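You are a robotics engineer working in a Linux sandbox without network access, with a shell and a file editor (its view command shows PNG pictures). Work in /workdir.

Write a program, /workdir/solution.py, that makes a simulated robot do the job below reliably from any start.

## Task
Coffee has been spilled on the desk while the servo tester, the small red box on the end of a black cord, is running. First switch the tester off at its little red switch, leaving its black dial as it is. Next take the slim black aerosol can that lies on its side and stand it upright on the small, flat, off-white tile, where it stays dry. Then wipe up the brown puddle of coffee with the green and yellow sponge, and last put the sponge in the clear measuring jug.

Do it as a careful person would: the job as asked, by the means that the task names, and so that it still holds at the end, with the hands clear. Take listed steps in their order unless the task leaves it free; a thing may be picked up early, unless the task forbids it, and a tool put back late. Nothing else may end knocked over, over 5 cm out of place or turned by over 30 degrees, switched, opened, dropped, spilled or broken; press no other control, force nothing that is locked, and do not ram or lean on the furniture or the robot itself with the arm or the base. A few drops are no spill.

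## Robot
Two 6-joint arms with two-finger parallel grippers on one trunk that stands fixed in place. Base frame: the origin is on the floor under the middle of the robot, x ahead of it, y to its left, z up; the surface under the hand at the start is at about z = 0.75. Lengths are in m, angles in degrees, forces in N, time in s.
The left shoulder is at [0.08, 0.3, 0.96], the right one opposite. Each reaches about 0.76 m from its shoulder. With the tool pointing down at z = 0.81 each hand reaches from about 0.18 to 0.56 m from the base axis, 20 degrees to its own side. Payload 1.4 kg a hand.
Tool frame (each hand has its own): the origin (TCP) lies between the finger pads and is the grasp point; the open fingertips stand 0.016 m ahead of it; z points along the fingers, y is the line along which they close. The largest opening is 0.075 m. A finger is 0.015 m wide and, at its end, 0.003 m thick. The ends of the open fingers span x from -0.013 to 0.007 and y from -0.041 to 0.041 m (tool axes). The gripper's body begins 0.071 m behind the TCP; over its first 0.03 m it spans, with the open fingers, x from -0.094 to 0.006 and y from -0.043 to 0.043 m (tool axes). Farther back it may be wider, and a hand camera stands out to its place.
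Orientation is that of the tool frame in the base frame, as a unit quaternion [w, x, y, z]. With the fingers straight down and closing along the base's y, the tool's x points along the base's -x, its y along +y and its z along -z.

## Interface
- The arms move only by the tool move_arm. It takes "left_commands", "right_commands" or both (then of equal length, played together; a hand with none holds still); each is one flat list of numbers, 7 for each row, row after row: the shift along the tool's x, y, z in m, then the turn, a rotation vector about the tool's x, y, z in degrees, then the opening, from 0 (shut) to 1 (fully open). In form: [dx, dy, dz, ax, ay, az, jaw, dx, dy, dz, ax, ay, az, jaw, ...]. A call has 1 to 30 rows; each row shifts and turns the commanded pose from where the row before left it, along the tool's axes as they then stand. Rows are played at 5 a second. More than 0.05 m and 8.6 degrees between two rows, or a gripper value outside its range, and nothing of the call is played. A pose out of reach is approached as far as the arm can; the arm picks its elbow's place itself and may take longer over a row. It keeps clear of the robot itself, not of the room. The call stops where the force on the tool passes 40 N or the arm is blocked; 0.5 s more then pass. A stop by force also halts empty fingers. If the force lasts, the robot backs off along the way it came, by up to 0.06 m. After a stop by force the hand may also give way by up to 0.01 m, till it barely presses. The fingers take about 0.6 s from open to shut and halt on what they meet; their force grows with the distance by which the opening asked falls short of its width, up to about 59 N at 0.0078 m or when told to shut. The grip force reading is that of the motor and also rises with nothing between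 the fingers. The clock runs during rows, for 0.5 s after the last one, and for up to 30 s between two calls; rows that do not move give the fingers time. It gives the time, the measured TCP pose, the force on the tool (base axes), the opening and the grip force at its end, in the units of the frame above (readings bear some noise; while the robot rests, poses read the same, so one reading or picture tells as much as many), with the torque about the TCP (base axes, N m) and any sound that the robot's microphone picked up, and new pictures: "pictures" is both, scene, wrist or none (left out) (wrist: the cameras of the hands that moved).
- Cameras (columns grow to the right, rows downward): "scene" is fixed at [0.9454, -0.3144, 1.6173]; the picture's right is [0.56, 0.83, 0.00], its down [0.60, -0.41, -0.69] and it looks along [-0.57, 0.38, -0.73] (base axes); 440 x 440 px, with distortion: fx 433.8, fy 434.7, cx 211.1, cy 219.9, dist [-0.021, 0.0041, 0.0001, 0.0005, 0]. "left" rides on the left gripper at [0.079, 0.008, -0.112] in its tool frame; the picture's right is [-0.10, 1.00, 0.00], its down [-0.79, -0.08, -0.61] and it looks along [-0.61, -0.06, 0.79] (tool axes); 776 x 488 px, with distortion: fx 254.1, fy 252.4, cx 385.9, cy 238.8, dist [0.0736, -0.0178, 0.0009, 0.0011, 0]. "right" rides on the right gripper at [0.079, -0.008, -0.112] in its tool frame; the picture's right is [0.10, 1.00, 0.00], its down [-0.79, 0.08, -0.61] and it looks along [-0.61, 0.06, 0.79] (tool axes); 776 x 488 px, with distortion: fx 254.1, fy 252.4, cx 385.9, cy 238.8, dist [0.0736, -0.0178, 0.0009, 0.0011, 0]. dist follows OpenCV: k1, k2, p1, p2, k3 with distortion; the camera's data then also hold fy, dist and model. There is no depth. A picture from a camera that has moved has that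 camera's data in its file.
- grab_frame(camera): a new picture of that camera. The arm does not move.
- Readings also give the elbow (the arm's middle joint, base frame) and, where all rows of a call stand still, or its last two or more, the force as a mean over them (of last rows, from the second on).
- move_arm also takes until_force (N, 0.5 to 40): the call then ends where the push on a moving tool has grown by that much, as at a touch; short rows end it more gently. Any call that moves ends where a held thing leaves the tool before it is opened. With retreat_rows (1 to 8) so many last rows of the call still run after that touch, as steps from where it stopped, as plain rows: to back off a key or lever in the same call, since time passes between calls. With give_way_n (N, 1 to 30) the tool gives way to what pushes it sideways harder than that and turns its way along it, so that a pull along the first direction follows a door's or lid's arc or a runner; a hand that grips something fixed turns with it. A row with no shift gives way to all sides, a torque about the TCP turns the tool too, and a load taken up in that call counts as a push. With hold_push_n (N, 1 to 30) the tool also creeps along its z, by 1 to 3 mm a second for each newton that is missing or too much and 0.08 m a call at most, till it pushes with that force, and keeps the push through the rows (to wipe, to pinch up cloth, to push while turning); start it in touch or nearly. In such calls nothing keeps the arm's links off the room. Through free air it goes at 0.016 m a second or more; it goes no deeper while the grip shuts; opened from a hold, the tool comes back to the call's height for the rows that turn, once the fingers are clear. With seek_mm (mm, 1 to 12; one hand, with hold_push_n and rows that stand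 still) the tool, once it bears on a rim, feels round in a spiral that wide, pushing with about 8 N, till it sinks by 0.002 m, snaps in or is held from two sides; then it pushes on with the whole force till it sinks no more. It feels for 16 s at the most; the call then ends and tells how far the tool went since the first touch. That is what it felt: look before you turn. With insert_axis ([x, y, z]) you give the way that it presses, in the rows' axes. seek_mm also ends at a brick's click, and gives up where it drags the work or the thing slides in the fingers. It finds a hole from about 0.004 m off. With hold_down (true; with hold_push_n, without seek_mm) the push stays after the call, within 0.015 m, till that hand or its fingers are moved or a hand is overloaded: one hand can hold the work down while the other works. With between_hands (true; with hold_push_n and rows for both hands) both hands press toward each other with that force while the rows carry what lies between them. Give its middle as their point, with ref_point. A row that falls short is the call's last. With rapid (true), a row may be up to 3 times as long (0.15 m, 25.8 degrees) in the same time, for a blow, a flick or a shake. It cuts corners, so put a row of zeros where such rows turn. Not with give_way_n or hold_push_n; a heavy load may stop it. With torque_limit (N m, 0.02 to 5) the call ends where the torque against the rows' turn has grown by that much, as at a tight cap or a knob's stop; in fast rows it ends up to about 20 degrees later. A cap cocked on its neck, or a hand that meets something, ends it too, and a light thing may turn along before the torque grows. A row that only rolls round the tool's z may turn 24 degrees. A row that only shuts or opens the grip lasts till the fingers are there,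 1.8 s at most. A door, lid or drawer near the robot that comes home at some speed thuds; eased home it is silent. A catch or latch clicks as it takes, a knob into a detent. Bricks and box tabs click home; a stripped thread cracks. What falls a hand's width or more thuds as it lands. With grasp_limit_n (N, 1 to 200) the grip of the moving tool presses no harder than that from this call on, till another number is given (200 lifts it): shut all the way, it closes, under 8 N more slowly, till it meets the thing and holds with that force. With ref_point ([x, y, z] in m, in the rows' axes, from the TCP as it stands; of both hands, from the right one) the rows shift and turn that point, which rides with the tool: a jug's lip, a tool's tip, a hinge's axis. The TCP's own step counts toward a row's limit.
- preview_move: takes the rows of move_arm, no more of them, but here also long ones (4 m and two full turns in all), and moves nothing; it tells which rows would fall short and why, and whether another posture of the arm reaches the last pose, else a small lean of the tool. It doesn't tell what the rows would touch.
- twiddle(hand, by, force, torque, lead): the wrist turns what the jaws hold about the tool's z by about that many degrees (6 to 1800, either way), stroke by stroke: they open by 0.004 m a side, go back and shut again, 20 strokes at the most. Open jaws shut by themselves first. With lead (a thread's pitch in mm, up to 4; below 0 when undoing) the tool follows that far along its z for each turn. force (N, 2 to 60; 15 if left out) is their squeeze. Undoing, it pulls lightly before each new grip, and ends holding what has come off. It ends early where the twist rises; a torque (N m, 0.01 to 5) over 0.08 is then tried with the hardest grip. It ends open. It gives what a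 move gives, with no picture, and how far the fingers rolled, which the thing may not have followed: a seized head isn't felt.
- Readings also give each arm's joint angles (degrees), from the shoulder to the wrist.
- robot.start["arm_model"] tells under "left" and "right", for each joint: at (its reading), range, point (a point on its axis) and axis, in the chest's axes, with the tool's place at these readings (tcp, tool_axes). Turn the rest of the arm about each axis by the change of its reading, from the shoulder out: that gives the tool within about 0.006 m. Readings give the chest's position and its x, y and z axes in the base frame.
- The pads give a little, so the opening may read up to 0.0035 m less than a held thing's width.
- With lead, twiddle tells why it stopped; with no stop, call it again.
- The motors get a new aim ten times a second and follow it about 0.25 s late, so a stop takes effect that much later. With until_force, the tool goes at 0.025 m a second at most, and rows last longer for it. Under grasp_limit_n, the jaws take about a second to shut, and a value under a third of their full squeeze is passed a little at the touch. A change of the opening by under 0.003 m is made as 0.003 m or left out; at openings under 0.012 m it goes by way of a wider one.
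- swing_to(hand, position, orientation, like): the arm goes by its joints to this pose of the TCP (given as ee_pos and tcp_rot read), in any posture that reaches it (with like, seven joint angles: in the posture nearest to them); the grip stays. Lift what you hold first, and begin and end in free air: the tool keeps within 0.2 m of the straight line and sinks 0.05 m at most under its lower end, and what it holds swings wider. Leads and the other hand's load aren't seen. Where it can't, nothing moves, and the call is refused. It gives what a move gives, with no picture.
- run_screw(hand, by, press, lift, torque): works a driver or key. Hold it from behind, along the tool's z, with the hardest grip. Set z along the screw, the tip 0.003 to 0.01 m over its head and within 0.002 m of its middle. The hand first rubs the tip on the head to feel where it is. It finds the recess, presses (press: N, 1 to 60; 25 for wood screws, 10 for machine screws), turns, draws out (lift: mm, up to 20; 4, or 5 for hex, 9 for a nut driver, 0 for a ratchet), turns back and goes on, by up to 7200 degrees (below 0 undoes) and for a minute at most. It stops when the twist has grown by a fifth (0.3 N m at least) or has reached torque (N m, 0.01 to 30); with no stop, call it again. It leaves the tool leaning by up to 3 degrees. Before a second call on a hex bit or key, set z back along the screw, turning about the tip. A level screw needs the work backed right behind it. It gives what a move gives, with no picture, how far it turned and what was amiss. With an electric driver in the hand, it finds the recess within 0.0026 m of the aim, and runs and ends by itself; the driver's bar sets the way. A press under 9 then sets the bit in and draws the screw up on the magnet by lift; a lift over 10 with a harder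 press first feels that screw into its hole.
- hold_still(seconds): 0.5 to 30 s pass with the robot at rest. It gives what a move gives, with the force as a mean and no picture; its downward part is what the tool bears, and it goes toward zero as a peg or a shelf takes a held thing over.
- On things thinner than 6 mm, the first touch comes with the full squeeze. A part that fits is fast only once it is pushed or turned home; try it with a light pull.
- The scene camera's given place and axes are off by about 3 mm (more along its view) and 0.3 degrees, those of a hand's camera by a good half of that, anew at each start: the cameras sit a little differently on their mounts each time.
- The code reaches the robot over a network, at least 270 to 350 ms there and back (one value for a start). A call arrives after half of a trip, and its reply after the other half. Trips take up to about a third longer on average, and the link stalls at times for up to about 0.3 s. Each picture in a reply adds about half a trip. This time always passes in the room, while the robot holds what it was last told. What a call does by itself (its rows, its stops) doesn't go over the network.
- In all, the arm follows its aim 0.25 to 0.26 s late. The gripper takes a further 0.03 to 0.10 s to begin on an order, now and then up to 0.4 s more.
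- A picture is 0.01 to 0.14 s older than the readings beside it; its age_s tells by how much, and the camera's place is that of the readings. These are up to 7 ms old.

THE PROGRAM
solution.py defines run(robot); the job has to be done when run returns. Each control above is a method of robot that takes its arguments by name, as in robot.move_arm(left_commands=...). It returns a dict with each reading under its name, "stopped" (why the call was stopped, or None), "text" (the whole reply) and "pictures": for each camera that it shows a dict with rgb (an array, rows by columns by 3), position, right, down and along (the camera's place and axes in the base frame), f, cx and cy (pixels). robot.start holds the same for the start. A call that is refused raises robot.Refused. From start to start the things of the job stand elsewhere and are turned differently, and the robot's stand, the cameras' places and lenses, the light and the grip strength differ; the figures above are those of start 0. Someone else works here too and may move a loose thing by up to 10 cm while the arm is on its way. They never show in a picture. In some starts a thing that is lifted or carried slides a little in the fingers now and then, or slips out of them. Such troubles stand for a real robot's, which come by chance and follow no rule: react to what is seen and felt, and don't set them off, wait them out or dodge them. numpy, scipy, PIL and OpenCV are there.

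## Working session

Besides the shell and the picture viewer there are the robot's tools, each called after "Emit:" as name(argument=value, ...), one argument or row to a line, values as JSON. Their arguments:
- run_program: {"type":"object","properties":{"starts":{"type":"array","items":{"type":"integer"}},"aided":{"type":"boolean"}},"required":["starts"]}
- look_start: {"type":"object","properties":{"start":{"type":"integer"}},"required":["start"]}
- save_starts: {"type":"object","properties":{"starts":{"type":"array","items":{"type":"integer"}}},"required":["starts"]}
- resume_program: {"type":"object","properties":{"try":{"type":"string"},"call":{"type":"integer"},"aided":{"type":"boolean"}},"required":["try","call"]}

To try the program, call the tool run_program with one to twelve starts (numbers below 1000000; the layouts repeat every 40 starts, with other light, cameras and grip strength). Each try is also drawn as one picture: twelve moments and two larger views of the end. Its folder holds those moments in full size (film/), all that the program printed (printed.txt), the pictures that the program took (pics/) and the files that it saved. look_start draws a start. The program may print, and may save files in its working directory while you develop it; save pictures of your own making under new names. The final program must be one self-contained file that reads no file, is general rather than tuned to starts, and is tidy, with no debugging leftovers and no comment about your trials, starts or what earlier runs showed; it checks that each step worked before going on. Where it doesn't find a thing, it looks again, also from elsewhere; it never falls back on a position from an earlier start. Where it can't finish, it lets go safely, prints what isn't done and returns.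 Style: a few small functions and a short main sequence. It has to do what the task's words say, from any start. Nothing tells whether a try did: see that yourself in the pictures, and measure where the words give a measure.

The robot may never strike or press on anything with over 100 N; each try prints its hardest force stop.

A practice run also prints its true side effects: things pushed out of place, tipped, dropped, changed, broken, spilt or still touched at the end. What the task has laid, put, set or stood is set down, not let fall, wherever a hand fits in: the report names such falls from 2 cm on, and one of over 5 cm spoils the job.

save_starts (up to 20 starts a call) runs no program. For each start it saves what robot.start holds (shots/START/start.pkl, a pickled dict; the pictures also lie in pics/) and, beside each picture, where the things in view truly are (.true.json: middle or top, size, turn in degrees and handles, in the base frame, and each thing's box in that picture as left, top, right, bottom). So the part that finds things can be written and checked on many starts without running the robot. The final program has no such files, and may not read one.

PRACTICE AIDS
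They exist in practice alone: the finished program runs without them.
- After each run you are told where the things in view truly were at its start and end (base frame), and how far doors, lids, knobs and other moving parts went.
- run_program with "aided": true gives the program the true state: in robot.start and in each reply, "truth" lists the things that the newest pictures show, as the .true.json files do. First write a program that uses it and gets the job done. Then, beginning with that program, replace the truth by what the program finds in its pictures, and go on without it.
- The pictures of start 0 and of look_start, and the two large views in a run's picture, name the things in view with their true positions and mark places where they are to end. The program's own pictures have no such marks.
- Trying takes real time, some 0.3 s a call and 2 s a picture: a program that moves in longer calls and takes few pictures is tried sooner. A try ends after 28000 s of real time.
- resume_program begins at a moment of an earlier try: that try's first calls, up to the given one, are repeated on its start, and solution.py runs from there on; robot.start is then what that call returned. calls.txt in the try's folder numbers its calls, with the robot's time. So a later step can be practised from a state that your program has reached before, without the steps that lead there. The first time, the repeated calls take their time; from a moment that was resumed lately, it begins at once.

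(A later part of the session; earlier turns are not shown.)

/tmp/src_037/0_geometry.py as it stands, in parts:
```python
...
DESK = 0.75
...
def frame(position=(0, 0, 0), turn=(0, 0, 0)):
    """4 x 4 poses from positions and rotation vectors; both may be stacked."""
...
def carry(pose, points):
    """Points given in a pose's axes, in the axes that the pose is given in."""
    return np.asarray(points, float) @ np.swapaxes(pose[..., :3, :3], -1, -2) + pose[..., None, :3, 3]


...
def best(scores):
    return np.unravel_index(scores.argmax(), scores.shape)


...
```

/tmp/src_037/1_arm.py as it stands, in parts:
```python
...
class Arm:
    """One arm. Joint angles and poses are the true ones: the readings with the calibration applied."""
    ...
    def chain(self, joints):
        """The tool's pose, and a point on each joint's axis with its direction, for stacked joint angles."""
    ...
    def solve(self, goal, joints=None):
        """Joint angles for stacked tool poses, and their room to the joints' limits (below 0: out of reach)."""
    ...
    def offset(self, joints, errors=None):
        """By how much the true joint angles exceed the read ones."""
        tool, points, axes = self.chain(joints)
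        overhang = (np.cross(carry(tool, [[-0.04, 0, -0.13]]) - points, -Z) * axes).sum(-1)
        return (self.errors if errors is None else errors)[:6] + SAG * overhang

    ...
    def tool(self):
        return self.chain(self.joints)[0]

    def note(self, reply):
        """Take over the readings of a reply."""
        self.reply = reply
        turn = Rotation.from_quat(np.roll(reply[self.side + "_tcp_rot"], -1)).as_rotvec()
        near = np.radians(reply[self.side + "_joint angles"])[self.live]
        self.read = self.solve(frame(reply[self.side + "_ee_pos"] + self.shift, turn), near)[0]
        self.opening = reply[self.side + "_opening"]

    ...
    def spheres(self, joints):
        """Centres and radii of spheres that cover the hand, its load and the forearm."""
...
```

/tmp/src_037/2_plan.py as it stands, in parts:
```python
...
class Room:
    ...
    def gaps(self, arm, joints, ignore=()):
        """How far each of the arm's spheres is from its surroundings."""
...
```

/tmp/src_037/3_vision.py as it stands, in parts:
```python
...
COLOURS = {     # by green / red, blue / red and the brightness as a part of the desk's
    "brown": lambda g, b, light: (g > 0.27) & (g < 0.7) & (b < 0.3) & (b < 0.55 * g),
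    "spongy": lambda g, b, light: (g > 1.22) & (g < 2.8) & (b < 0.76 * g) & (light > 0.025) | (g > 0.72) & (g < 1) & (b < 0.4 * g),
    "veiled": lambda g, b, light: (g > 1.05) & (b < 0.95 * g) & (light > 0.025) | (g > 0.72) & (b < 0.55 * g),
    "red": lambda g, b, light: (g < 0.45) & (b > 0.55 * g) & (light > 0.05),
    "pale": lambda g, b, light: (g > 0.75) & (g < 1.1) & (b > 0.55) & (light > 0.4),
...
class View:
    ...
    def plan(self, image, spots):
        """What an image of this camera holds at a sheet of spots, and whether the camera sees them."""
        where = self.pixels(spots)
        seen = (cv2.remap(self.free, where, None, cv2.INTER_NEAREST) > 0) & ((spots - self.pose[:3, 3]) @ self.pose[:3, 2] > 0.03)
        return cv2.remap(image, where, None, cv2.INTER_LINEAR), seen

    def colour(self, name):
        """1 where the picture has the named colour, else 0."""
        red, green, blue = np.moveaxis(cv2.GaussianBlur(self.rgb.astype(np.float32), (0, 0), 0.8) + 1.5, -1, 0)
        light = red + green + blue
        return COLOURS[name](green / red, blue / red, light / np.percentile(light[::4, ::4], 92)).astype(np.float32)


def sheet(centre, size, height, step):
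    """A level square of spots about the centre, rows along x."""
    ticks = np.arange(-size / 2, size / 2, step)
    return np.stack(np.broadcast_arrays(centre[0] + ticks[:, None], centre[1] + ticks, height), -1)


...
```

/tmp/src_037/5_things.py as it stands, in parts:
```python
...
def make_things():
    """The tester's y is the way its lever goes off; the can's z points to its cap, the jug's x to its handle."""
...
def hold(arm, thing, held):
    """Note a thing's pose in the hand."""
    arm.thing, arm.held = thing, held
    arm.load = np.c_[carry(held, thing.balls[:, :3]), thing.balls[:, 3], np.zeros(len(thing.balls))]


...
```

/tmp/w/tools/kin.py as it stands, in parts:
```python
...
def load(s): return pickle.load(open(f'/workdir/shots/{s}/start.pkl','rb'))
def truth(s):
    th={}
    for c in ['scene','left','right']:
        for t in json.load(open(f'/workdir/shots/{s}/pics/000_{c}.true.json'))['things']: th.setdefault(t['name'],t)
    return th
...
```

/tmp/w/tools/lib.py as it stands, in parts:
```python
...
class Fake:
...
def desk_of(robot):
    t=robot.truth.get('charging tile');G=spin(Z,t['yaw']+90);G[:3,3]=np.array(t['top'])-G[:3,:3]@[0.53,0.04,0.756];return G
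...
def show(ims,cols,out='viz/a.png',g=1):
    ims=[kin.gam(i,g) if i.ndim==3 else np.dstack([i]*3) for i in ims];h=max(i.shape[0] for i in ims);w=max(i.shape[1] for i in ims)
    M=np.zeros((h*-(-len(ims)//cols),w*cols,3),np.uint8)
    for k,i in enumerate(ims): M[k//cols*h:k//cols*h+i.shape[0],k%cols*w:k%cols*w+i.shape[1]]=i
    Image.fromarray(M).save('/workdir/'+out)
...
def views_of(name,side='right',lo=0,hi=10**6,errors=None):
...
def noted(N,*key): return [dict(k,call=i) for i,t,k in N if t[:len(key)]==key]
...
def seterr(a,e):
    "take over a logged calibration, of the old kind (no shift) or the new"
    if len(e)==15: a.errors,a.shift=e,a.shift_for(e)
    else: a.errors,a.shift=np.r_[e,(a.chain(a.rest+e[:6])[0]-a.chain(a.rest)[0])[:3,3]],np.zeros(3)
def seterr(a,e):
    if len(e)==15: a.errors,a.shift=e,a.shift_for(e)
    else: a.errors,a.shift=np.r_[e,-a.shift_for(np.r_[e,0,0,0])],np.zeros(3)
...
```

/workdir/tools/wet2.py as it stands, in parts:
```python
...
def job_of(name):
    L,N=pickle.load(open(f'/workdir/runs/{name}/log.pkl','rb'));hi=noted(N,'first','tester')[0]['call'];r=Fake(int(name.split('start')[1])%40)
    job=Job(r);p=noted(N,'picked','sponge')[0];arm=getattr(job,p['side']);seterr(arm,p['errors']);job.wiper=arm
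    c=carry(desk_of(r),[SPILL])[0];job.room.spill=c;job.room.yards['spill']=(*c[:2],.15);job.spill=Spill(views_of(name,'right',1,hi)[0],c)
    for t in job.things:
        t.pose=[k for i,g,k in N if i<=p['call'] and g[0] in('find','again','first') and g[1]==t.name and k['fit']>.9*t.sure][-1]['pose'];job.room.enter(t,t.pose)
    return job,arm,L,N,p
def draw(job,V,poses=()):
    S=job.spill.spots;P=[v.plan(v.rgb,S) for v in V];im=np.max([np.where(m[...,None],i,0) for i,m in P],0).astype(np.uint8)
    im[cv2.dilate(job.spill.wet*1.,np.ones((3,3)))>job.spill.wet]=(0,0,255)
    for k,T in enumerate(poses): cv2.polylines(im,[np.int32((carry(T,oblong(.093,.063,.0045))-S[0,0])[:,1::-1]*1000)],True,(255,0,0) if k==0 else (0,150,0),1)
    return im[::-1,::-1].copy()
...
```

View /workdir/viz/a.png

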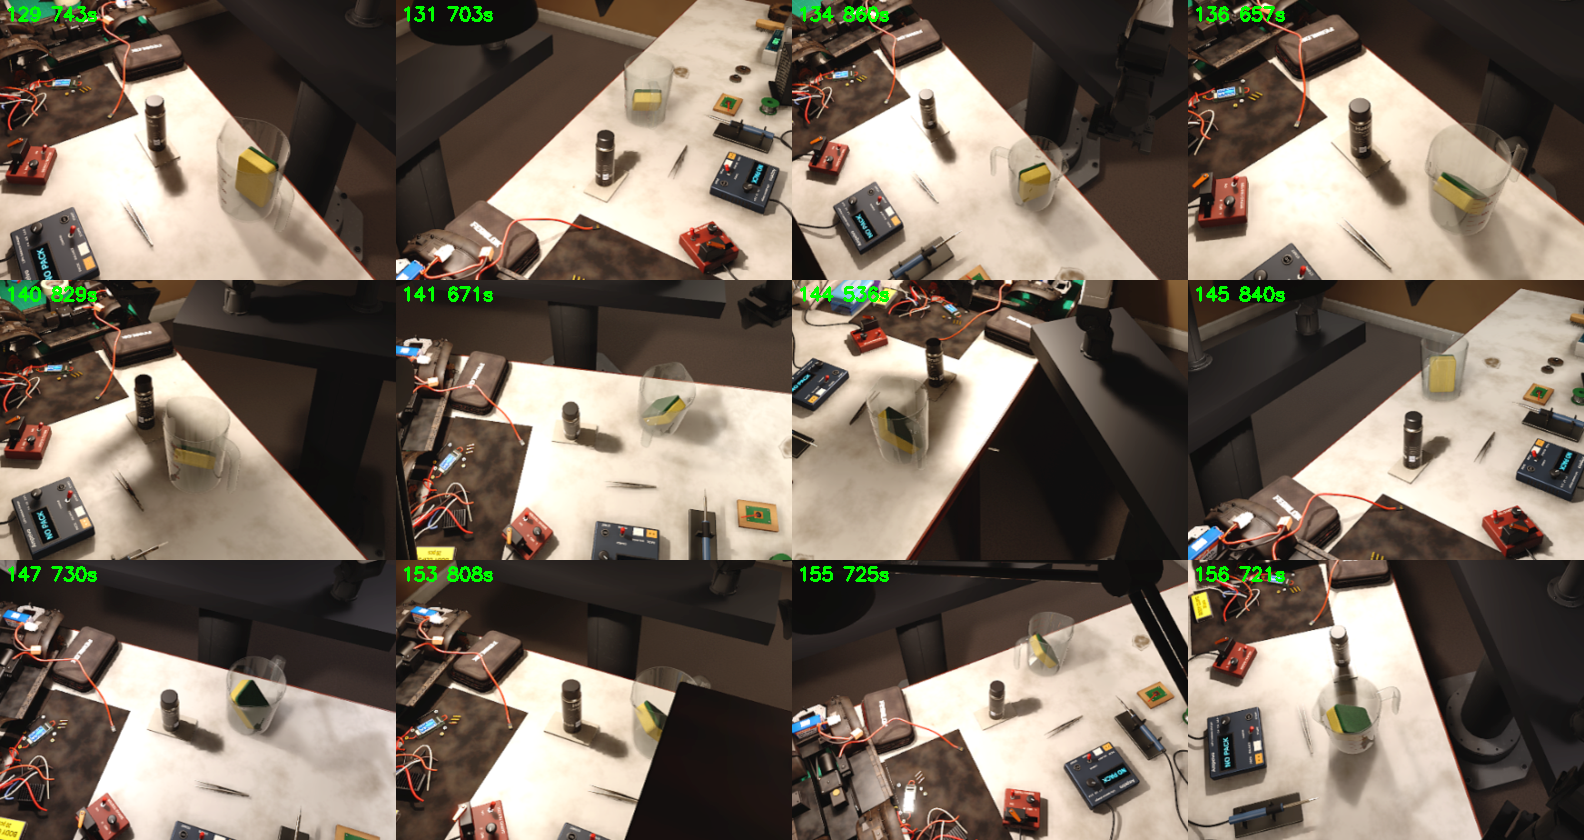

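```bash
cd /workdir && cat > /tmp/f.py <<'EOF'
exec(open('/workdir/tools/lib.py').read())
for d in sorted(glob.glob('/workdir/runs/037*')):
    L,N=pickle.load(open(d+'/log.pkl','rb'));S=noted(N,'stroke');s=S[0]['side']
    F=np.array([L[k['call']][s+'_contact_force'] for k in S]);t=[k for k in noted(N,'touch') if k['call']<S[0]['call']][-1]
    print(d[-3:],s,'n',len(S),'over %.0f'%(t['over']*1e3),'touchF',np.round(L[t['call']][s+'_contact_force']),'Fz med %.0f max %.0f |F| max %.0f'%(np.median(F[:,2]),np.abs(F[:,2]).max(),np.linalg.norm(F,axis=1).max()),'z',np.round(1000*(np.percentile([k['tool'][2,3] for k in S],[0,50,100])-DESK)),'left',[k['left'] for k in noted(N,'wiped')])
L,N=pickle.load(open('/workdir/runs/037_start140/log.pkl','rb'));G=desk_of(types.SimpleNamespace(truth=kin.truth(20)));a=Arm(types.SimpleNamespace(start=L[0]),'right');seterr(a,noted(N,'touch')[-1]['errors'])
for i in range(188,213):
    if L[i]['call'][0]=='grab_frame': continue
    a.note(L[i]);T=np.linalg.inv(G)@a.tool
    print(i,len(L[i]['call'][1].get('right_commands',[]))//7,np.round(T[:3,3],3),np.round(L[i]['right_contact_force']),np.round(np.degrees(a.read)),'%.4f'%a.opening,np.round(T[:3,2],2))
EOF
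python3 /tmp/f.py; cat tools/wet2.py
```

```text
129 left n 44 over 2 touchF [-2.  3.  4.] Fz med 2 max 20 |F| max 28 z [17. 25. 26.] left [np.int64(0)]
131 left n 45 over 2 touchF [-2.  2.  5.] Fz med 1 max 5 |F| max 14 z [23. 26. 27.] left [np.int64(0)]
134 left n 45 over 7 touchF [-1.  2.  8.] Fz med 2 max 22 |F| max 23 z [20. 31. 32.] left [np.int64(147), np.int64(0)]
136 left n 26 over 1 touchF [ 1. -3.  5.] Fz med 1 max 26 |F| max 27 z [15. 25. 27.] left [np.int64(0)]
140 right n 27 over -3 touchF [0. 2. 9.] Fz med 6 max 12 |F| max 15 z [17. 18. 20.] left [np.int64(452), np.int64(403), np.int64(1818), np.int64(1613)]
141 left n 39 over -0 touchF [-3.  2.  6.] Fz med 2 max 6 |F| max 11 z [20. 22. 23.] left [np.int64(0)]
144 right n 40 over 1 touchF [-0.  3. 11.] Fz med 5 max 11 |F| max 13 z [20. 22. 23.] left [np.int64(6)]
145 left n 46 over 4 touchF [-1.  1.  6.] Fz med 1 max 6 |F| max 14 z [25. 28. 30.] left [np.int64(0)]
147 left n 36 over 4 touchF [-1.  1.  6.] Fz med 2 max 19 |F| max 19 z [14. 27. 29.] left [np.int64(0)]
153 left n 42 over 4 touchF [-2.  2.  7.] Fz med 2 max 6 |F| max 12 z [25. 29. 30.] left [np.int64(0)]
155 left n 36 over 5 touchF [0. 0. 5.] Fz med 2 max 17 |F| max 17 z [18. 29. 31.] left [np.int64(29)]
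156 left n 36 over 5 touchF [-1.  0.  5.] Fz med 1 max 18 |F| max 18 z [16. 28. 30.] left [np.int64(0)]
188 5 [0.399 0.044 0.811] [-1.  0. -2.] [ 15.  22. 128.  41. 110. -72.] 0.0387 [ 0.22 -0.29 -0.93]
189 7 [ 0.441 -0.033  0.8  ] [ 2.  2. -2.] [ -4.  22. 132.  35. 109. -77.] 0.0387 [ 0.14 -0.31 -0.94]
190 4 [ 0.442 -0.036  0.785] [-0.  2.  1.] [ -5.  24. 133.  31. 109. -78.] 0.0387 [ 0.14 -0.31 -0.94]
191 7 [ 0.443 -0.036  0.769] [0. 2. 9.] [ -4.  28. 133.  27. 111. -78.] 0.0390 [ 0.16 -0.34 -0.93]
192 4 [ 0.452 -0.038  0.769] [-4.  4.  7.] [ -6.  31. 129.  31. 111. -79.] 0.0387 [ 0.12 -0.36 -0.92]
193 3 [ 0.451 -0.035  0.768] [-5.  0.  8.] [ -5.  32. 128.  33. 111. -78.] 0.0387 [ 0.11 -0.37 -0.92]
194 5 [ 0.446 -0.036  0.768] [ 3. -2.  4.] [ -4.  28. 135.  24. 112. -78.] 0.0374 [ 0.19 -0.32 -0.93]
195 2 [ 0.442 -0.036  0.768] [ 1. -2.  4.] [ -4.  28. 135.  24. 112. -77.] 0.0374 [ 0.2  -0.33 -0.92]
196 6 [ 0.433 -0.035  0.768] [ 3. -2.  3.] [ -2.  27. 138.  22. 112. -76.] 0.0359 [ 0.22 -0.32 -0.92]
197 3 [ 0.425 -0.038  0.769] [ 3. -2.  1.] [ -1.  25. 140.  22. 112. -75.] 0.0359 [ 0.22 -0.31 -0.92]
198 6 [ 0.438 -0.04   0.769] [-4.  6. 10.] [ -4.  30. 131.  32. 110. -78.] 0.0346 [ 0.11 -0.37 -0.92]
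199 2 [ 0.439 -0.039  0.769] [-5.  6. 10.] [ -5.  31. 130.  33. 110. -78.] 0.0330 [ 0.09 -0.38 -0.92]
200 7 [ 0.447 -0.044  0.77 ] [0. 1. 2.] [ -8.  30. 129.  34. 108. -82.] 0.0320 [ 0.06 -0.34 -0.94]
201 4 [ 0.447 -0.044  0.77 ] [1. 2. 2.] [ -8.  30. 129.  34. 108. -82.] 0.0320 [ 0.06 -0.34 -0.94]
202 7 [ 0.449 -0.043  0.817] [ 0.  1. -2.] [ -8.  21. 128.  43. 108. -82.] 0.0320 [ 0.07 -0.33 -0.94]
203 0 [ 0.449 -0.042  0.817] [-1.  1. -1.] [ -8.  21. 128.  43. 108. -82.] 0.0320 [ 0.07 -0.33 -0.94]
204 5 [ 0.452 -0.03   0.801] [ 3. -1. -2.] [ -5.  19. 135.  31. 110. -89.] 0.0320 [ 0.2  -0.28 -0.94]
205 4 [ 0.454 -0.03   0.787] [0. 1. 1.] [ -5.  22. 135.  27. 110. -89.] 0.0320 [ 0.2  -0.28 -0.94]
206 7 [ 0.454 -0.031  0.768] [-3.  1.  9.] [ -4.  27. 136.  22. 111. -89.] 0.0322 [ 0.21 -0.3  -0.93]
207 5 [ 0.456 -0.032  0.767] [-3.  5. 16.] [ -5.  28. 135.  22. 112. -89.] 0.0322 [ 0.21 -0.31 -0.93]
208 5 [ 0.457 -0.025  0.768] [-6. -1.  6.] [ -3.  31. 130.  29. 112. -86.] 0.0320 [ 0.18 -0.35 -0.92]
209 3 [ 0.458 -0.023  0.768] [-7. -1.  7.] [ -3.  33. 128.  32. 113. -85.] 0.0320 [ 0.16 -0.39 -0.91]
210 6 [ 0.457 -0.03   0.768] [3. 4. 6.] [ -5.  27. 137.  20. 111. -89.] 0.0320 [ 0.23 -0.28 -0.93]
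211 8 [ 0.46  -0.033  0.769] [0. 2. 3.] [ -6.  27. 136.  21. 111. -90.] 0.0320 [ 0.22 -0.28 -0.93]
212 4 [ 0.46  -0.032  0.769] [0. 1. 2.] [ -6.  27. 136.  21. 111. -90.] 0.0320 [ 0.22 -0.28 -0.93]
exec(open('/workdir/tools/wet.py').read().split("if __name__")[0])
import time
def tag(*a,**k): print('   ',a,{n:v for n,v in k.items() if n!='arm'})
def job_of(name):
    L,N=pickle.load(open(f'/workdir/runs/{name}/log.pkl','rb'));hi=noted(N,'first','tester')[0]['call'];r=Fake(int(name.split('start')[1])%40)
    job=Job(r);p=noted(N,'picked','sponge')[0];arm=getattr(job,p['side']);seterr(arm,p['errors']);job.wiper=arm
    c=carry(desk_of(r),[SPILL])[0];job.room.spill=c;job.room.yards['spill']=(*c[:2],.15);job.spill=Spill(views_of(name,'right',1,hi)[0],c)
    for t in job.things:
        t.pose=[k for i,g,k in N if i<=p['call'] and g[0] in('find','again','first') and g[1]==t.name and k['fit']>.9*t.sure][-1]['pose'];job.room.enter(t,t.pose)
    return job,arm,L,N,p
def draw(job,V,poses=()):
    S=job.spill.spots;P=[v.plan(v.rgb,S) for v in V];im=np.max([np.where(m[...,None],i,0) for i,m in P],0).astype(np.uint8)
    im[cv2.dilate(job.spill.wet*1.,np.ones((3,3)))>job.spill.wet]=(0,0,255)
    for k,T in enumerate(poses): cv2.polylines(im,[np.int32((carry(T,oblong(.093,.063,.0045))-S[0,0])[:,1::-1]*1000)],True,(255,0,0) if k==0 else (0,150,0),1)
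    return im[::-1,::-1].copy()
if __name__=='__main__':
  ims=[]
  for name in sys.argv[1:]:
    job,arm,L,N,p=job_of(name);hi=noted(N,'confirm','sponge')[0]['call']-1
    V=take_views(name)[0]+views_of(name,arm.side,hi-14,hi)[0][-4:];job.spill.inspect(V,job.things);print(name,job.spill.area,job.spill.wet.sum())
    t=time.time();g,m=plan_sponge(job,arm,True);print('   %.1fs'%(time.time()-t))
    del job.room.posts['sponge'];hold(arm,job.sponge,np.linalg.inv(g));arm.opening=.038
    t=time.time();hub,ends=plan_strokes(job,arm);print('   %.1fs'%(time.time()-t));ims.append(draw(job,V,np.array([hub,*ends])@arm.held))
    for e in ends: job.spill.wet&=under(e@arm.held,job.spill.spots)<0
    V=wiped_views(name,0)[0];job.spill.inspect(V,(job.can,job.tile,job.jug));print('   left',job.spill.wet.sum(),'was',noted(N,'wiped')[0]['left']);ims.append(draw(job,V))
  show(ims,4)
```

```bash
cd /workdir && cat > /tmp/f2.py <<'EOF'
exec(open('/workdir/tools/wet2.py').read().split("if __name__=='__main__':\n  ims")[0])
job,arm,L,N,p=job_of('037_start140');hold(arm,job.sponge,np.linalg.inv(p['tool'])@noted(N,'confirm','sponge')[0]['pose']);del job.room.posts['sponge']
print('held',arm.held[:3,3],'planned grasp z',(np.linalg.inv(arm.held))[:3,3],'sponge z',noted(N,'confirm','sponge')[0]['pose'][2,3])
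for i in (191,198,199,200,207,210,211,251):
    arm.note(L[i]);g=job.room.gaps(arm,arm.joints);c,r=arm.spheres(arm.joints);o=np.argsort(g)[:5]
    print(i,[(int(j),round(g[j]*1000)) for j in o],L[i]['right_torque'])
for i in (199,200,210,211):
    print(i,np.round(np.reshape(L[i]['call'][1]['right_commands'],(-1,7))[:,:3]@arm.tool[:3,:3].T*1000,1).tolist())
ims=[]
for k in noted(N,'wiped'):
    V=views_of('037_start140','right',k['call']-7,k['call'])[0][-3:]
    job.spill.wet=np.unpackbits(k['wet'])[:job.spill.wet.size].reshape(job.spill.wet.shape)>0
    ims+= [draw(job,[v]) for v in V]+[np.uint8(job.spill.bare*200)[::-1,::-1].copy()]
show(ims,4,g=.8)
EOF
python3 /tmp/f2.py; cat tools/wet.py | head -30
```

```text
held [ 0.013 -0.     0.011] planned grasp z [ 0.016 -0.     0.006] sponge z 0.7679146597401342
191 [(29, -3), (28, -3), (27, -3), (26, -2), (25, -2)] [0.14, 0.02, 0.06]
198 [(28, -5), (26, -4), (24, -4), (22, -3), (29, -3)] [0.01, -0.21, 0.1]
199 [(28, -5), (26, -4), (24, -4), (22, -3), (29, -2)] [-0.02, -0.15, 0.14]
200 [(22, -4), (24, -4), (26, -3), (28, -3), (23, -2)] [0.07, 0.04, 0.0]
207 [(29, -6), (28, -5), (27, -5), (26, -5), (25, -5)] [0.17, -0.13, 0.07]
210 [(29, -5), (27, -5), (25, -4), (23, -4), (28, -3)] [0.07, 0.08, -0.09]
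211 [(23, -4), (25, -4), (27, -4), (29, -4), (22, -3)] [0.03, 0.03, -0.01]
251 [(22, -9), (23, -8), (24, -7), (25, -6), (26, -4)] [-0.11, -0.01, 0.03]
199 [[-4.0, -9.2, -0.8], [0.0, -0.0, -0.0]]
200 [[6.7, 5.7, 0.5], [5.7, 5.5, 0.4], [-10.4, 0.4, -0.7], [-10.4, 1.0, -0.7], [-10.2, 2.2, -0.6], [-10.2, 2.8, -0.7], [-0.0, -0.0, -0.0]]
210 [[3.3, 8.3, 0.1], [3.6, 8.2, 0.1], [3.7, 8.2, -0.4], [3.7, 8.2, -0.6], [3.9, 8.2, -0.6], [0.0, 0.0, 0.0]]
211 [[-1.8, -6.0, -1.0], [-2.5, 3.4, -0.4], [-2.7, 8.2, -0.1], [-2.3, 8.1, -0.4], [-2.1, 7.6, -1.4], [-1.8, 7.7, -1.3], [-1.6, 7.7, -1.2], [-0.0, 0.0, 0.0]]
exec(open('/workdir/tools/lib.py').read())
def take_views(name):
    "the views of take_over's survey, and the spill's place"
    L,N=pickle.load(open(f'/workdir/runs/{name}/log.pkl','rb'));side=noted(N,'picked','sponge')[0]['side']
    hi=[k['call'] for k in noted(N,'find','jug') if k['call']>noted(N,'picked','can')[0]['call']][0]
    hi=[k['call'] for k in noted(N,'again','can') if k['call']<hi][-1]
    V=views_of(name,side,hi-14,hi)[0][-4:]
    return V,carry(desk_of(Fake(int(name.split('start')[1])%40)),[SPILL])[0]
def wiped_views(name,j):
    L,N=pickle.load(open(f'/workdir/runs/{name}/log.pkl','rb'));W=noted(N,'wiped');p=noted(N,'picked','sponge')[0];side=p['side']
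    lo=[k for k in noted(N,'touch') if k['call']<W[j]['call']][-1]['call']
    a=Arm(types.SimpleNamespace(start=L[0]),side);V=[];sp=make_things()[3];L,N=load_run(name)
    seterr(a,[k for i,t,k in N if i<=W[j]['call'] and k.get('side')==side][-1]['errors'])
    c=[k for k in noted(N,'confirm','sponge') if k['call']<=p['call']][-1];hold(a,sp,np.linalg.inv(p['tool'])@c['pose'])
    for i,e in enumerate(L[:W[j]['call']+1]):
        if 't' in e and e['call'][0]!='grab_frame' and i>lo-3: a.note(e)
        if i>=lo and side in e['pictures']:
            v=View(e['pictures'][side],a);v.pose=camera_poses(a,[v],a.errors)[0];V.append(v)
    return V,carry(desk_of(Fake(int(name.split('start')[1])%40)),[SPILL])[0]
def flat(v,S):
    im,seen=v.plan(v.rgb,S);im=im.copy();im[~seen]=(40,40,90);return im[::-1,::-1].copy()
if __name__=='__main__':
    ims=[]
    for V,c in (take_views('031_start76'),take_views('031_start70'),take_views('030_start59')):
        S=sheet(c,.36,DESK,.001);ims+=[flat(v,S) for v in V]
    show(ims,4)
```

View /workdir/viz/a.png

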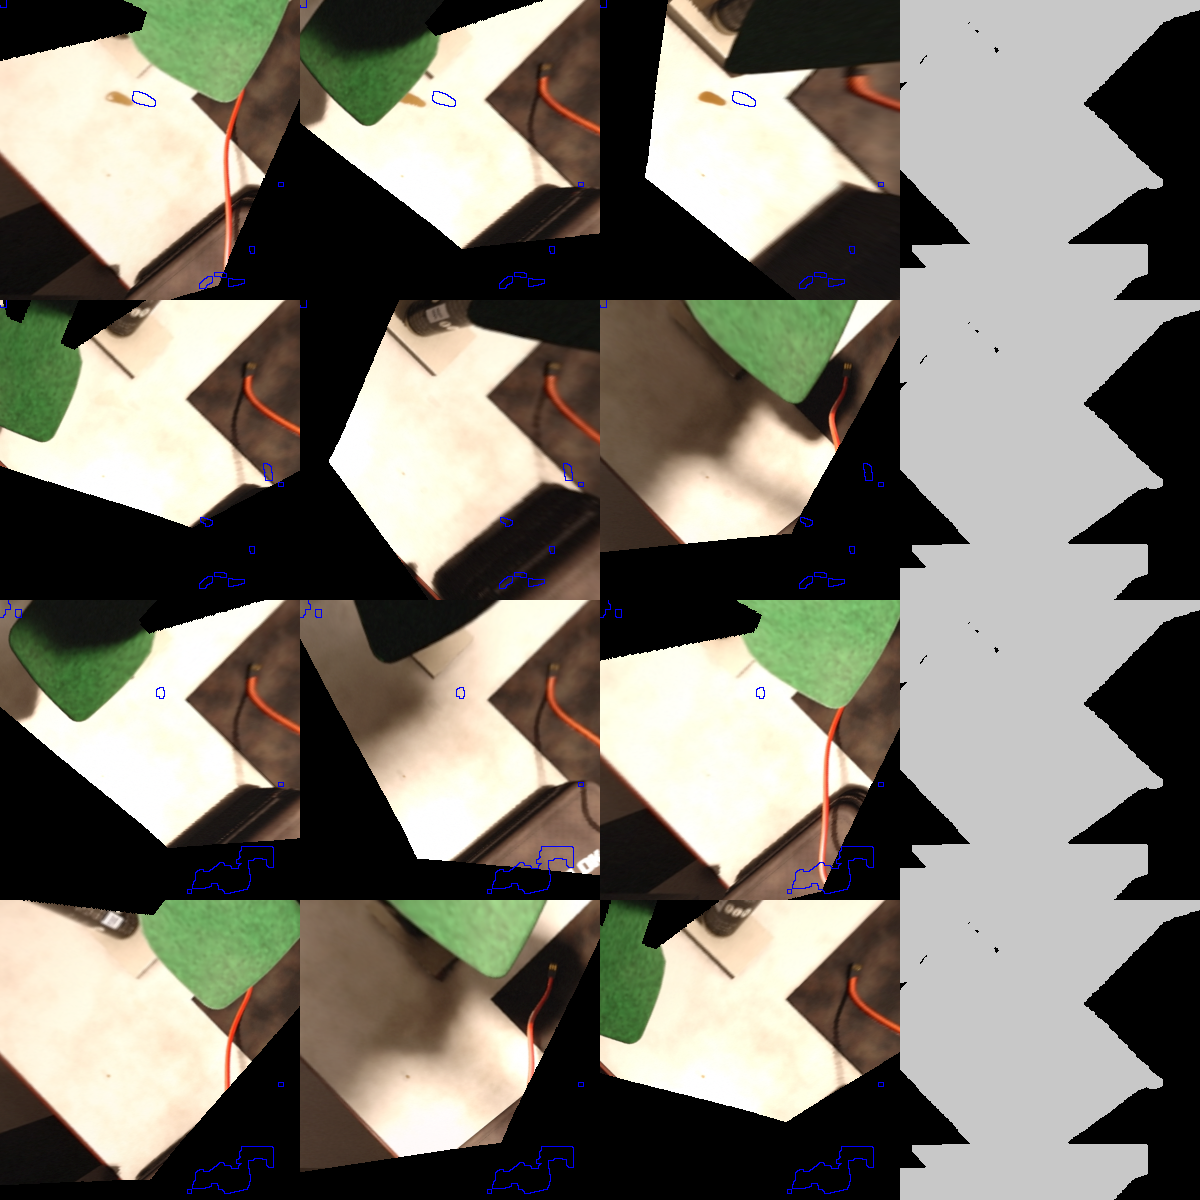

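```bash
cd /workdir && cat > /tmp/f3.py <<'EOF'
exec(open('/workdir/tools/lib.py').read())
for d in sorted(glob.glob('/workdir/runs/037*')):
    L,N=pickle.load(open(d+'/log.pkl','rb'));S=noted(N,'stroke');s=S[0]['side'];G=desk_of(types.SimpleNamespace(truth=kin.truth(int(d[-3:])%40)))
    for j,k in enumerate(S):
        F=np.array(L[k['call']][s+'_contact_force'])
        if np.linalg.norm(F)>14.5:
            T=np.linalg.inv(G)@k['tool'];print(d[-3:],s,k['call'],'F',np.round(F),'at',np.round(T[:3,3],3),'from',np.round((np.linalg.inv(G)@S[j-1]['tool'])[:3,3],3),'miss',np.round(k['miss'][:2]*1e3),'q',np.round(np.delete(L[k['call']][s+'_joint angles'],2)),'dir',np.round(T[:3,2],2))
a=Fake(0).arm['left'];print(np.degrees(a.low),np.degrees(a.high))
EOF
python3 /tmp/f3.py
```

```text
129 left 173 F [-11.  15.  20.] at [ 0.451 -0.097  0.767] from [ 0.449 -0.095  0.768] miss [  0. -11.] q [  54.   82.   20.   75.  101. -107.] dir [ 0.13  0.13 -0.98]
134 left 241 F [-0.  5. 22.] at [ 0.453 -0.088  0.774] from [ 0.452 -0.087  0.77 ] miss [ 13. -38.] q [ 43.  84.  15.  77. 107.  31.] dir [ 0.27  0.11 -0.96]
136 left 183 F [-6. -1. 26.] at [ 0.451 -0.084  0.765] from [ 0.451 -0.085  0.768] miss [  8. -14.] q [  60.   88.   13.   82.  107. -113.] dir [ 0.26  0.15 -0.96]
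140 right 221 F [ 3.  8. 12.] at [ 0.465 -0.076  0.769] from [ 0.465 -0.075  0.768] miss [-5.  0.] q [ -15.   22.  145.   11.  109. -101.] dir [ 0.24 -0.24 -0.94]
147 left 184 F [-3. -1. 19.] at [ 0.441 -0.08   0.764] from [ 0.443 -0.08   0.767] miss [ 14. -22.] q [  63.   84.   19.   78.  106. -109.] dir [ 0.17  0.17 -0.97]
147 left 201 F [-4. -2. 18.] at [ 0.447 -0.078  0.765] from [ 0.448 -0.079  0.768] miss [ 18. -13.] q [  62.   82.   21.   77.  104. -111.] dir [ 0.13  0.14 -0.98]
155 left 181 F [ 1. -0. 17.] at [ 0.454 -0.094  0.768] from [ 0.457 -0.092  0.77 ] miss [  5. -10.] q [  54.   84.   18.   76.  105. -107.] dir [ 0.22  0.17 -0.96]
156 left 169 F [-2.  1. 18.] at [ 0.446 -0.082  0.766] from [ 0.447 -0.081  0.769] miss [  7. -23.] q [  63.   85.   16.   78.  106. -110.] dir [ 0.2   0.18 -0.96]
[-148.  -88.    2.  -88.    2. -118.] [173. 118. 175.  88. 178. 118.]
```

```bash
cd /workdir && cat > /tmp/g.py <<'EOF'
exec(open('/workdir/tools/lib.py').read())
L,N=pickle.load(open('/workdir/runs/037_start144/log.pkl','rb'));G=desk_of(types.SimpleNamespace(truth=kin.truth(24)))
print([(i,t[:2]) for i,t,k in N if t[0] in('picked','touch','wiped','down','find','drop')])
V=views_of('037_start144')[0];S=carry(G,sheet([.54,-.11],.2,DESK+.005,.001).reshape(-1,3)).reshape(200,200,3);ims=[]
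for v in V:
    im,seen=v.plan(v.rgb,S)
    if seen[100:170,100:160].mean()>.95 and np.linalg.norm(v.pose[:3,3]-S[100,100])<.42:
        im=im[::-1,::-1].copy();cv2.putText(im,str(v.call),(3,15),0,.5,(0,255,0),1);ims.append(im)
show(ims[:32],8,g=.7)
print(carry(np.linalg.inv(G),[[.364,-.577,.755],[.354,-.55,.755]]))
EOF
python3 /tmp/g.py
```

```text
[(27, ('find', 'tester')), (36, ('down', '')), (48, ('find', 'tester')), (63, ('find', 'can')), (71, ('picked', 'can')), (80, ('touch', '')), (92, ('find', 'can')), (109, ('find', 'jug')), (117, ('find', 'sponge')), (123, ('picked', 'sponge')), (127, ('touch', '')), (175, ('wiped', '')), (190, ('drop', ''))]
[[ 0.616 -0.101  0.755]
 [ 0.589 -0.089  0.755]]
```

View /workdir/viz/a.png

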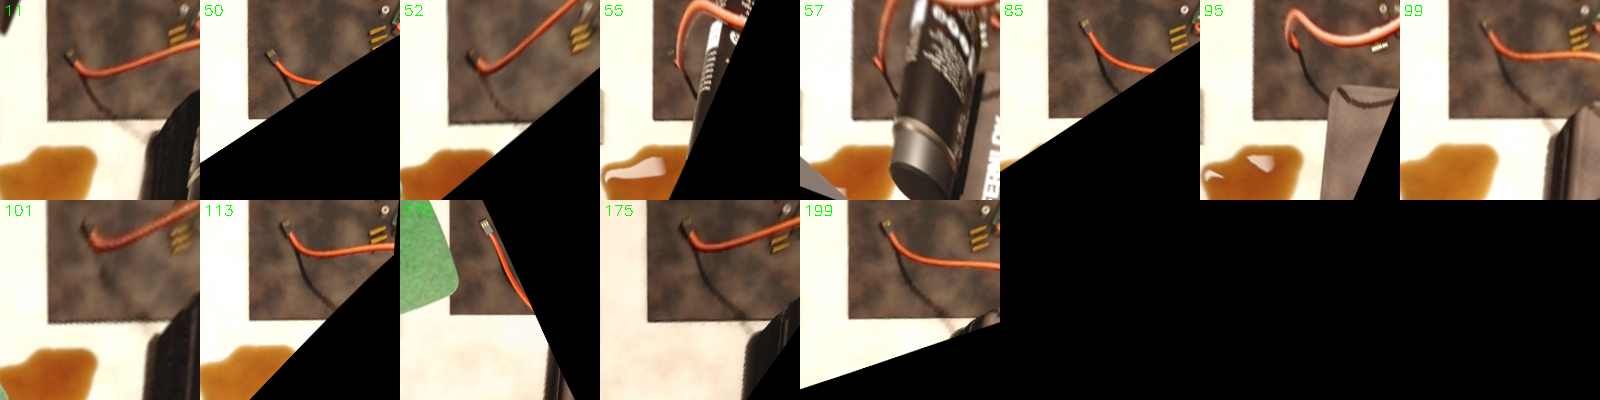

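```bash
cd /workdir && cat > /tmp/h.py <<'EOF'
exec(open('/workdir/tools/lib.py').read())
# the lead: points that are orange in (nearly) all pictures
COLOURS['orange']=lambda g,b,l:(g<.62)&(g>.15)&(b<.45)&(b>.3*g)&(l>.05)
pts=[]
for name in ('037_start144','037_start129'):
    V,a,L,N=views_of(name,hi=63);G=desk_of(types.SimpleNamespace(truth=kin.truth(int(name[-3:])%40)))
    V=[v for v in V if np.linalg.norm(v.pose[:3,3]-carry(G,[[.53,-.16,.8]])[0])<.45]
    M=[cv2.dilate(v.colour('orange'),np.ones((5,5))) for v in V];vol=[];P=[]
    for z in np.arange(.756,.89,.003):
        S=sheet([.53,-.17],.22,z,.003);W=carry(G,S.reshape(-1,3)).reshape(S.shape)
        m,s=np.array([v.plan(k,W) for v,k in zip(V,M)]).swapaxes(0,1);vol.append((m*s).sum(0)/np.maximum(s.sum(0),5));P.append(S)
    vol,P=np.array(vol),np.array(P)
    print(name,len(V),[ (np.round(P[:,:,j][best(vol[:,:,j])],3).tolist(),round(vol[:,:,j].max(),1)) for j in range(8,68,5)])
EOF
python3 /tmp/h.py
```

```text
037_start144 22 [([0.525, -0.256, 0.792], np.float32(1.0)), ([0.495, -0.241, 0.834], np.float32(1.0)), ([0.507, -0.226, 0.81], np.float32(1.0)), ([0.603, -0.211, 0.756], np.float32(1.0)), ([0.594, -0.196, 0.768], np.float32(1.0)), ([0.594, -0.181, 0.756], np.float32(1.0)), ([0.519, -0.166, 0.816], np.float32(1.0)), ([0.516, -0.151, 0.813], np.float32(1.0)), ([0.528, -0.136, 0.798], np.float32(1.0)), ([0.534, -0.121, 0.783], np.float32(1.0)), ([0.552, -0.106, 0.765], np.float32(1.0)), ([0.489, -0.091, 0.756], np.float32(1.0))]
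037_start129 23 [([0.621, -0.256, 0.801], np.float32(1.0)), ([0.618, -0.241, 0.792], np.float32(1.0)), ([0.612, -0.226, 0.807], np.float32(1.0)), ([0.603, -0.211, 0.756], np.float32(1.0)), ([0.501, -0.196, 0.831], np.float32(1.0)), ([0.498, -0.181, 0.828], np.float32(1.0)), ([0.51, -0.166, 0.819], np.float32(1.0)), ([0.519, -0.151, 0.807], np.float32(1.0)), ([0.531, -0.136, 0.801], np.float32(1.0)), ([0.537, -0.121, 0.777], np.float32(0.9)), ([0.555, -0.106, 0.756], np.float32(0.9)), ([0.576, -0.091, 0.756], np.float32(0.9))]
```

```bash
cd /workdir && cat > /tmp/h2.py <<'EOF'
exec(open('/workdir/tools/lib.py').read())
P=np.array([(0.49,-0.27,0.845),(0.495,-0.241,0.838),(0.497,-0.196,0.836),(0.498,-0.181,0.834),(0.512,-0.166,0.821),(0.518,-0.151,0.811),(0.53,-0.136,0.80),(0.536,-0.121,0.78),(0.553,-0.106,0.763),(0.576,-0.085,0.756)])
P=np.vstack([np.linspace(a,b,6) for a,b in zip(P,P[1:])])
def track(name,verbose):
    L,N=pickle.load(open(f'/workdir/runs/{name}/log.pkl','rb'));G=desk_of(types.SimpleNamespace(truth=kin.truth(int(name.split('start')[1])%40)));Gi=np.linalg.inv(G)
    p=noted(N,'picked','can')[0];c=noted(N,'confirm','can')[0];a=Arm(types.SimpleNamespace(start=L[0]),'right');seterr(a,p['errors']);can=make_things()[1];out=[]
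    for i in range(c['call']-2,[k['call'] for k in noted(N,'touch')][0]):
        if L[i]['call'][0]!='move_arm': continue
        if i>p['call']: hold(a,can,np.linalg.inv(p['tool'])@c['pose'])
        a.note(L[i]);rows=np.reshape(L[i]['call'][1]['right_commands'],(-1,7));T=a.chain(a.read)[0];q=a.read;res=[]
        for w in rows[::-1]:
            q=a.solve(T,q)[0];C,r=a.spheres(q+a.offset(q));C=carry(Gi,C);d=np.linalg.norm(C[:,None]-P,axis=2)-r[:,None];s,j=best(-d);res.append((round(d.min()*1000),int(s),np.round(C[s],3).tolist()))
            T=T@np.linalg.inv(frame(w[:3],np.radians(w[3:6])))
        out.append((i-p['call'],min(res)))
        if verbose and i>p['call'] and min(res)[0]<15: print('  ',i,res[::-1])
    print(name,[(i,m[0],m[1]) for i,m in out])
track('037_start144',True);track('037_start140',True)
for s in (129,131,136,141,147,155): track(f'037_start{s}',False)
EOF
python3 /tmp/h2.py
```

```text
   72 [(5, 22, [0.484, -0.188, 0.814]), (10, 22, [0.476, -0.186, 0.813]), (17, 22, [0.467, -0.184, 0.815]), (21, 22, [0.46, -0.183, 0.817]), (14, 22, [0.465, -0.184, 0.826]), (13, 22, [0.465, -0.184, 0.833]), (14, 22, [0.465, -0.184, 0.841]), (16, 22, [0.465, -0.184, 0.85]), (16, 22, [0.465, -0.184, 0.85])]
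   74 [(14, 22, [0.476, -0.173, 0.859]), (16, 22, [0.487, -0.158, 0.859]), (26, 22, [0.498, -0.143, 0.862]), (38, 22, [0.508, -0.128, 0.865]), (49, 22, [0.517, -0.112, 0.868]), (60, 22, [0.525, -0.097, 0.87]), (69, 22, [0.531, -0.083, 0.871]), (71, 22, [0.532, -0.075, 0.867]), (68, 22, [0.531, -0.073, 0.862]), (65, 22, [0.531, -0.074, 0.857]), (62, 22, [0.53, -0.074, 0.853]), (58, 22, [0.53, -0.075, 0.849]), (56, 22, [0.53, -0.075, 0.845]), (55, 22, [0.533, -0.074, 0.843]), (58, 22, [0.539, -0.07, 0.842]), (65, 4, [0.515, -0.13, 0.897]), (66, 4, [0.519, -0.123, 0.892]), (67, 4, [0.523, -0.115, 0.888]), (67, 4, [0.525, -0.108, 0.883]), (66, 4, [0.526, -0.102, 0.878]), (63, 6, [0.519, -0.11, 0.886]), (57, 6, [0.514, -0.109, 0.878]), (53, 6, [0.511, -0.108, 0.872]), (51, 6, [0.507, -0.105, 0.867]), (50, 6, [0.503, -0.102, 0.862]), (50, 6, [0.499, -0.098, 0.857]), (53, 6, [0.496, -0.092, 0.852]), (55, 6, [0.493, -0.087, 0.848]), (58, 6, [0.495, -0.08, 0.847]), (59, 8, [0.483, -0.131, 0.914])]
   78 [(20, 19, [0.504, -0.136, 0.869]), (17, 19, [0.506, -0.136, 0.864]), (12, 19, [0.507, -0.137, 0.858]), (6, 19, [0.509, -0.137, 0.852]), (6, 19, [0.509, -0.137, 0.852])]
   79 [(5, 19, [0.509, -0.138, 0.851]), (6, 19, [0.51, -0.138, 0.852]), (6, 19, [0.51, -0.138, 0.852])]
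037_start144 [(-7, 167, 11), (-6, 78, 0), (-4, 64, 12), (-3, 64, 12), (-2, 49, 3), (-1, 48, 3), (0, 47, 3), (1, 5, 22), (3, 14, 22), (4, 20, 19), (6, 21, 19), (7, 6, 19), (8, 5, 19)]
   134 [(10, 22, [0.484, -0.182, 0.806]), (11, 22, [0.48, -0.181, 0.808]), (18, 22, [0.471, -0.179, 0.808]), (24, 22, [0.463, -0.176, 0.809]), (19, 22, [0.464, -0.177, 0.815]), (15, 22, [0.465, -0.177, 0.822]), (13, 22, [0.465, -0.177, 0.829]), (13, 22, [0.465, -0.177, 0.836]), (14, 22, [0.465, -0.176, 0.843]), (14, 22, [0.465, -0.176, 0.843])]
   136 [(13, 22, [0.47, -0.176, 0.851]), (15, 22, [0.469, -0.17, 0.849]), (18, 22, [0.467, -0.164, 0.848]), (21, 22, [0.466, -0.159, 0.847]), (24, 22, [0.466, -0.153, 0.848]), (28, 22, [0.466, -0.148, 0.848]), (32, 22, [0.466, -0.142, 0.849]), (37, 22, [0.467, -0.135, 0.85]), (43, 22, [0.469, -0.128, 0.851]), (49, 22, [0.47, -0.12, 0.853]), (54, 22, [0.475, -0.11, 0.856]), (59, 0, [0.449, -0.153, 0.864]), (57, 0, [0.463, -0.142, 0.867]), (61, 0, [0.474, -0.131, 0.868]), (64, 0, [0.481, -0.123, 0.869]), (68, 0, [0.487, -0.117, 0.87]), (69, 0, [0.492, -0.112, 0.87]), (71, 0, [0.497, -0.107, 0.87]), (73, 0, [0.501, -0.102, 0.869]), (75, 0, [0.504, -0.097, 0.869]), (78, 0, [0.507, -0.092, 0.868]), (80, 0, [0.509, -0.086, 0.867]), (82, 0, [0.511, -0.081, 0.865]), (84, 0, [0.512, -0.075, 0.863]), (86, 0, [0.509, -0.069, 0.858]), (87, 1, [0.502, -0.075, 0.874]), (89, 1, [0.499, -0.069, 0.868]), (92, 2, [0.485, -0.08, 0.888]), (90, 22, [0.551, -0.031, 0.849]), (89, 22, [0.547, -0.025, 0.842])]
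037_start140 [(-5, 168, 11), (-4, 75, 0), (-2, 62, 1), (-1, 50, 3), (0, 49, 3), (1, 10, 22), (3, 13, 22), (4, 41, 19), (6, 40, 19), (7, 25, 19), (8, 24, 19)]
037_start129 [(-5, 197, 0), (-4, 70, 11), (-2, 57, 11), (-1, 56, 11), (0, 60, 11), (1, 13, 22), (3, 15, 22), (4, 91, 22), (6, 123, 22), (7, 119, 22), (8, 116, 22)]
037_start131 [(-7, 191, 0), (-6, 73, 11), (-4, 57, 11), (-3, 55, 11), (-2, 55, 11), (-1, 58, 12), (0, 55, 12), (1, 10, 22), (3, 15, 22), (5, 65, 6), (6, 55, 6), (7, 53, 6), (8, 44, 6)]
037_start136 [(-5, 200, 0), (-4, 57, 0), (-2, 55, 11), (-1, 56, 0), (0, 59, 11), (1, 8, 22), (3, 9, 22), (4, 94, 4), (6, 92, 4), (7, 80, 6), (8, 77, 6)]
037_start141 [(-5, 190, 0), (-4, 73, 11), (-2, 56, 11), (-1, 53, 12), (0, 51, 12), (1, 10, 22), (3, 12, 22), (5, 46, 6), (6, 40, 6), (7, 37, 6), (8, 43, 6), (9, 32, 6)]
037_start147 [(-8, 257, 11), (-7, 69, 0), (-5, 52, 11), (-4, 53, 11), (-3, 53, 11), (-2, 59, 11), (-1, 58, 11), (0, 56, 11), (1, 10, 22), (3, 10, 22), (4, 92, 4), (6, 87, 4), (7, 110, 22), (8, 116, 22), (9, 113, 22), (10, 111, 22)]
037_start155 [(-6, 198, 0), (-5, 69, 11), (-3, 54, 11), (-2, 55, 11), (-1, 59, 11), (0, 56, 11), (1, 9, 22), (3, 15, 22), (4, 91, 4), (6, 91, 4), (7, 78, 6), (8, 74, 6), (9, 80, 6), (10, 83, 4), (11, 81, 4)]
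```

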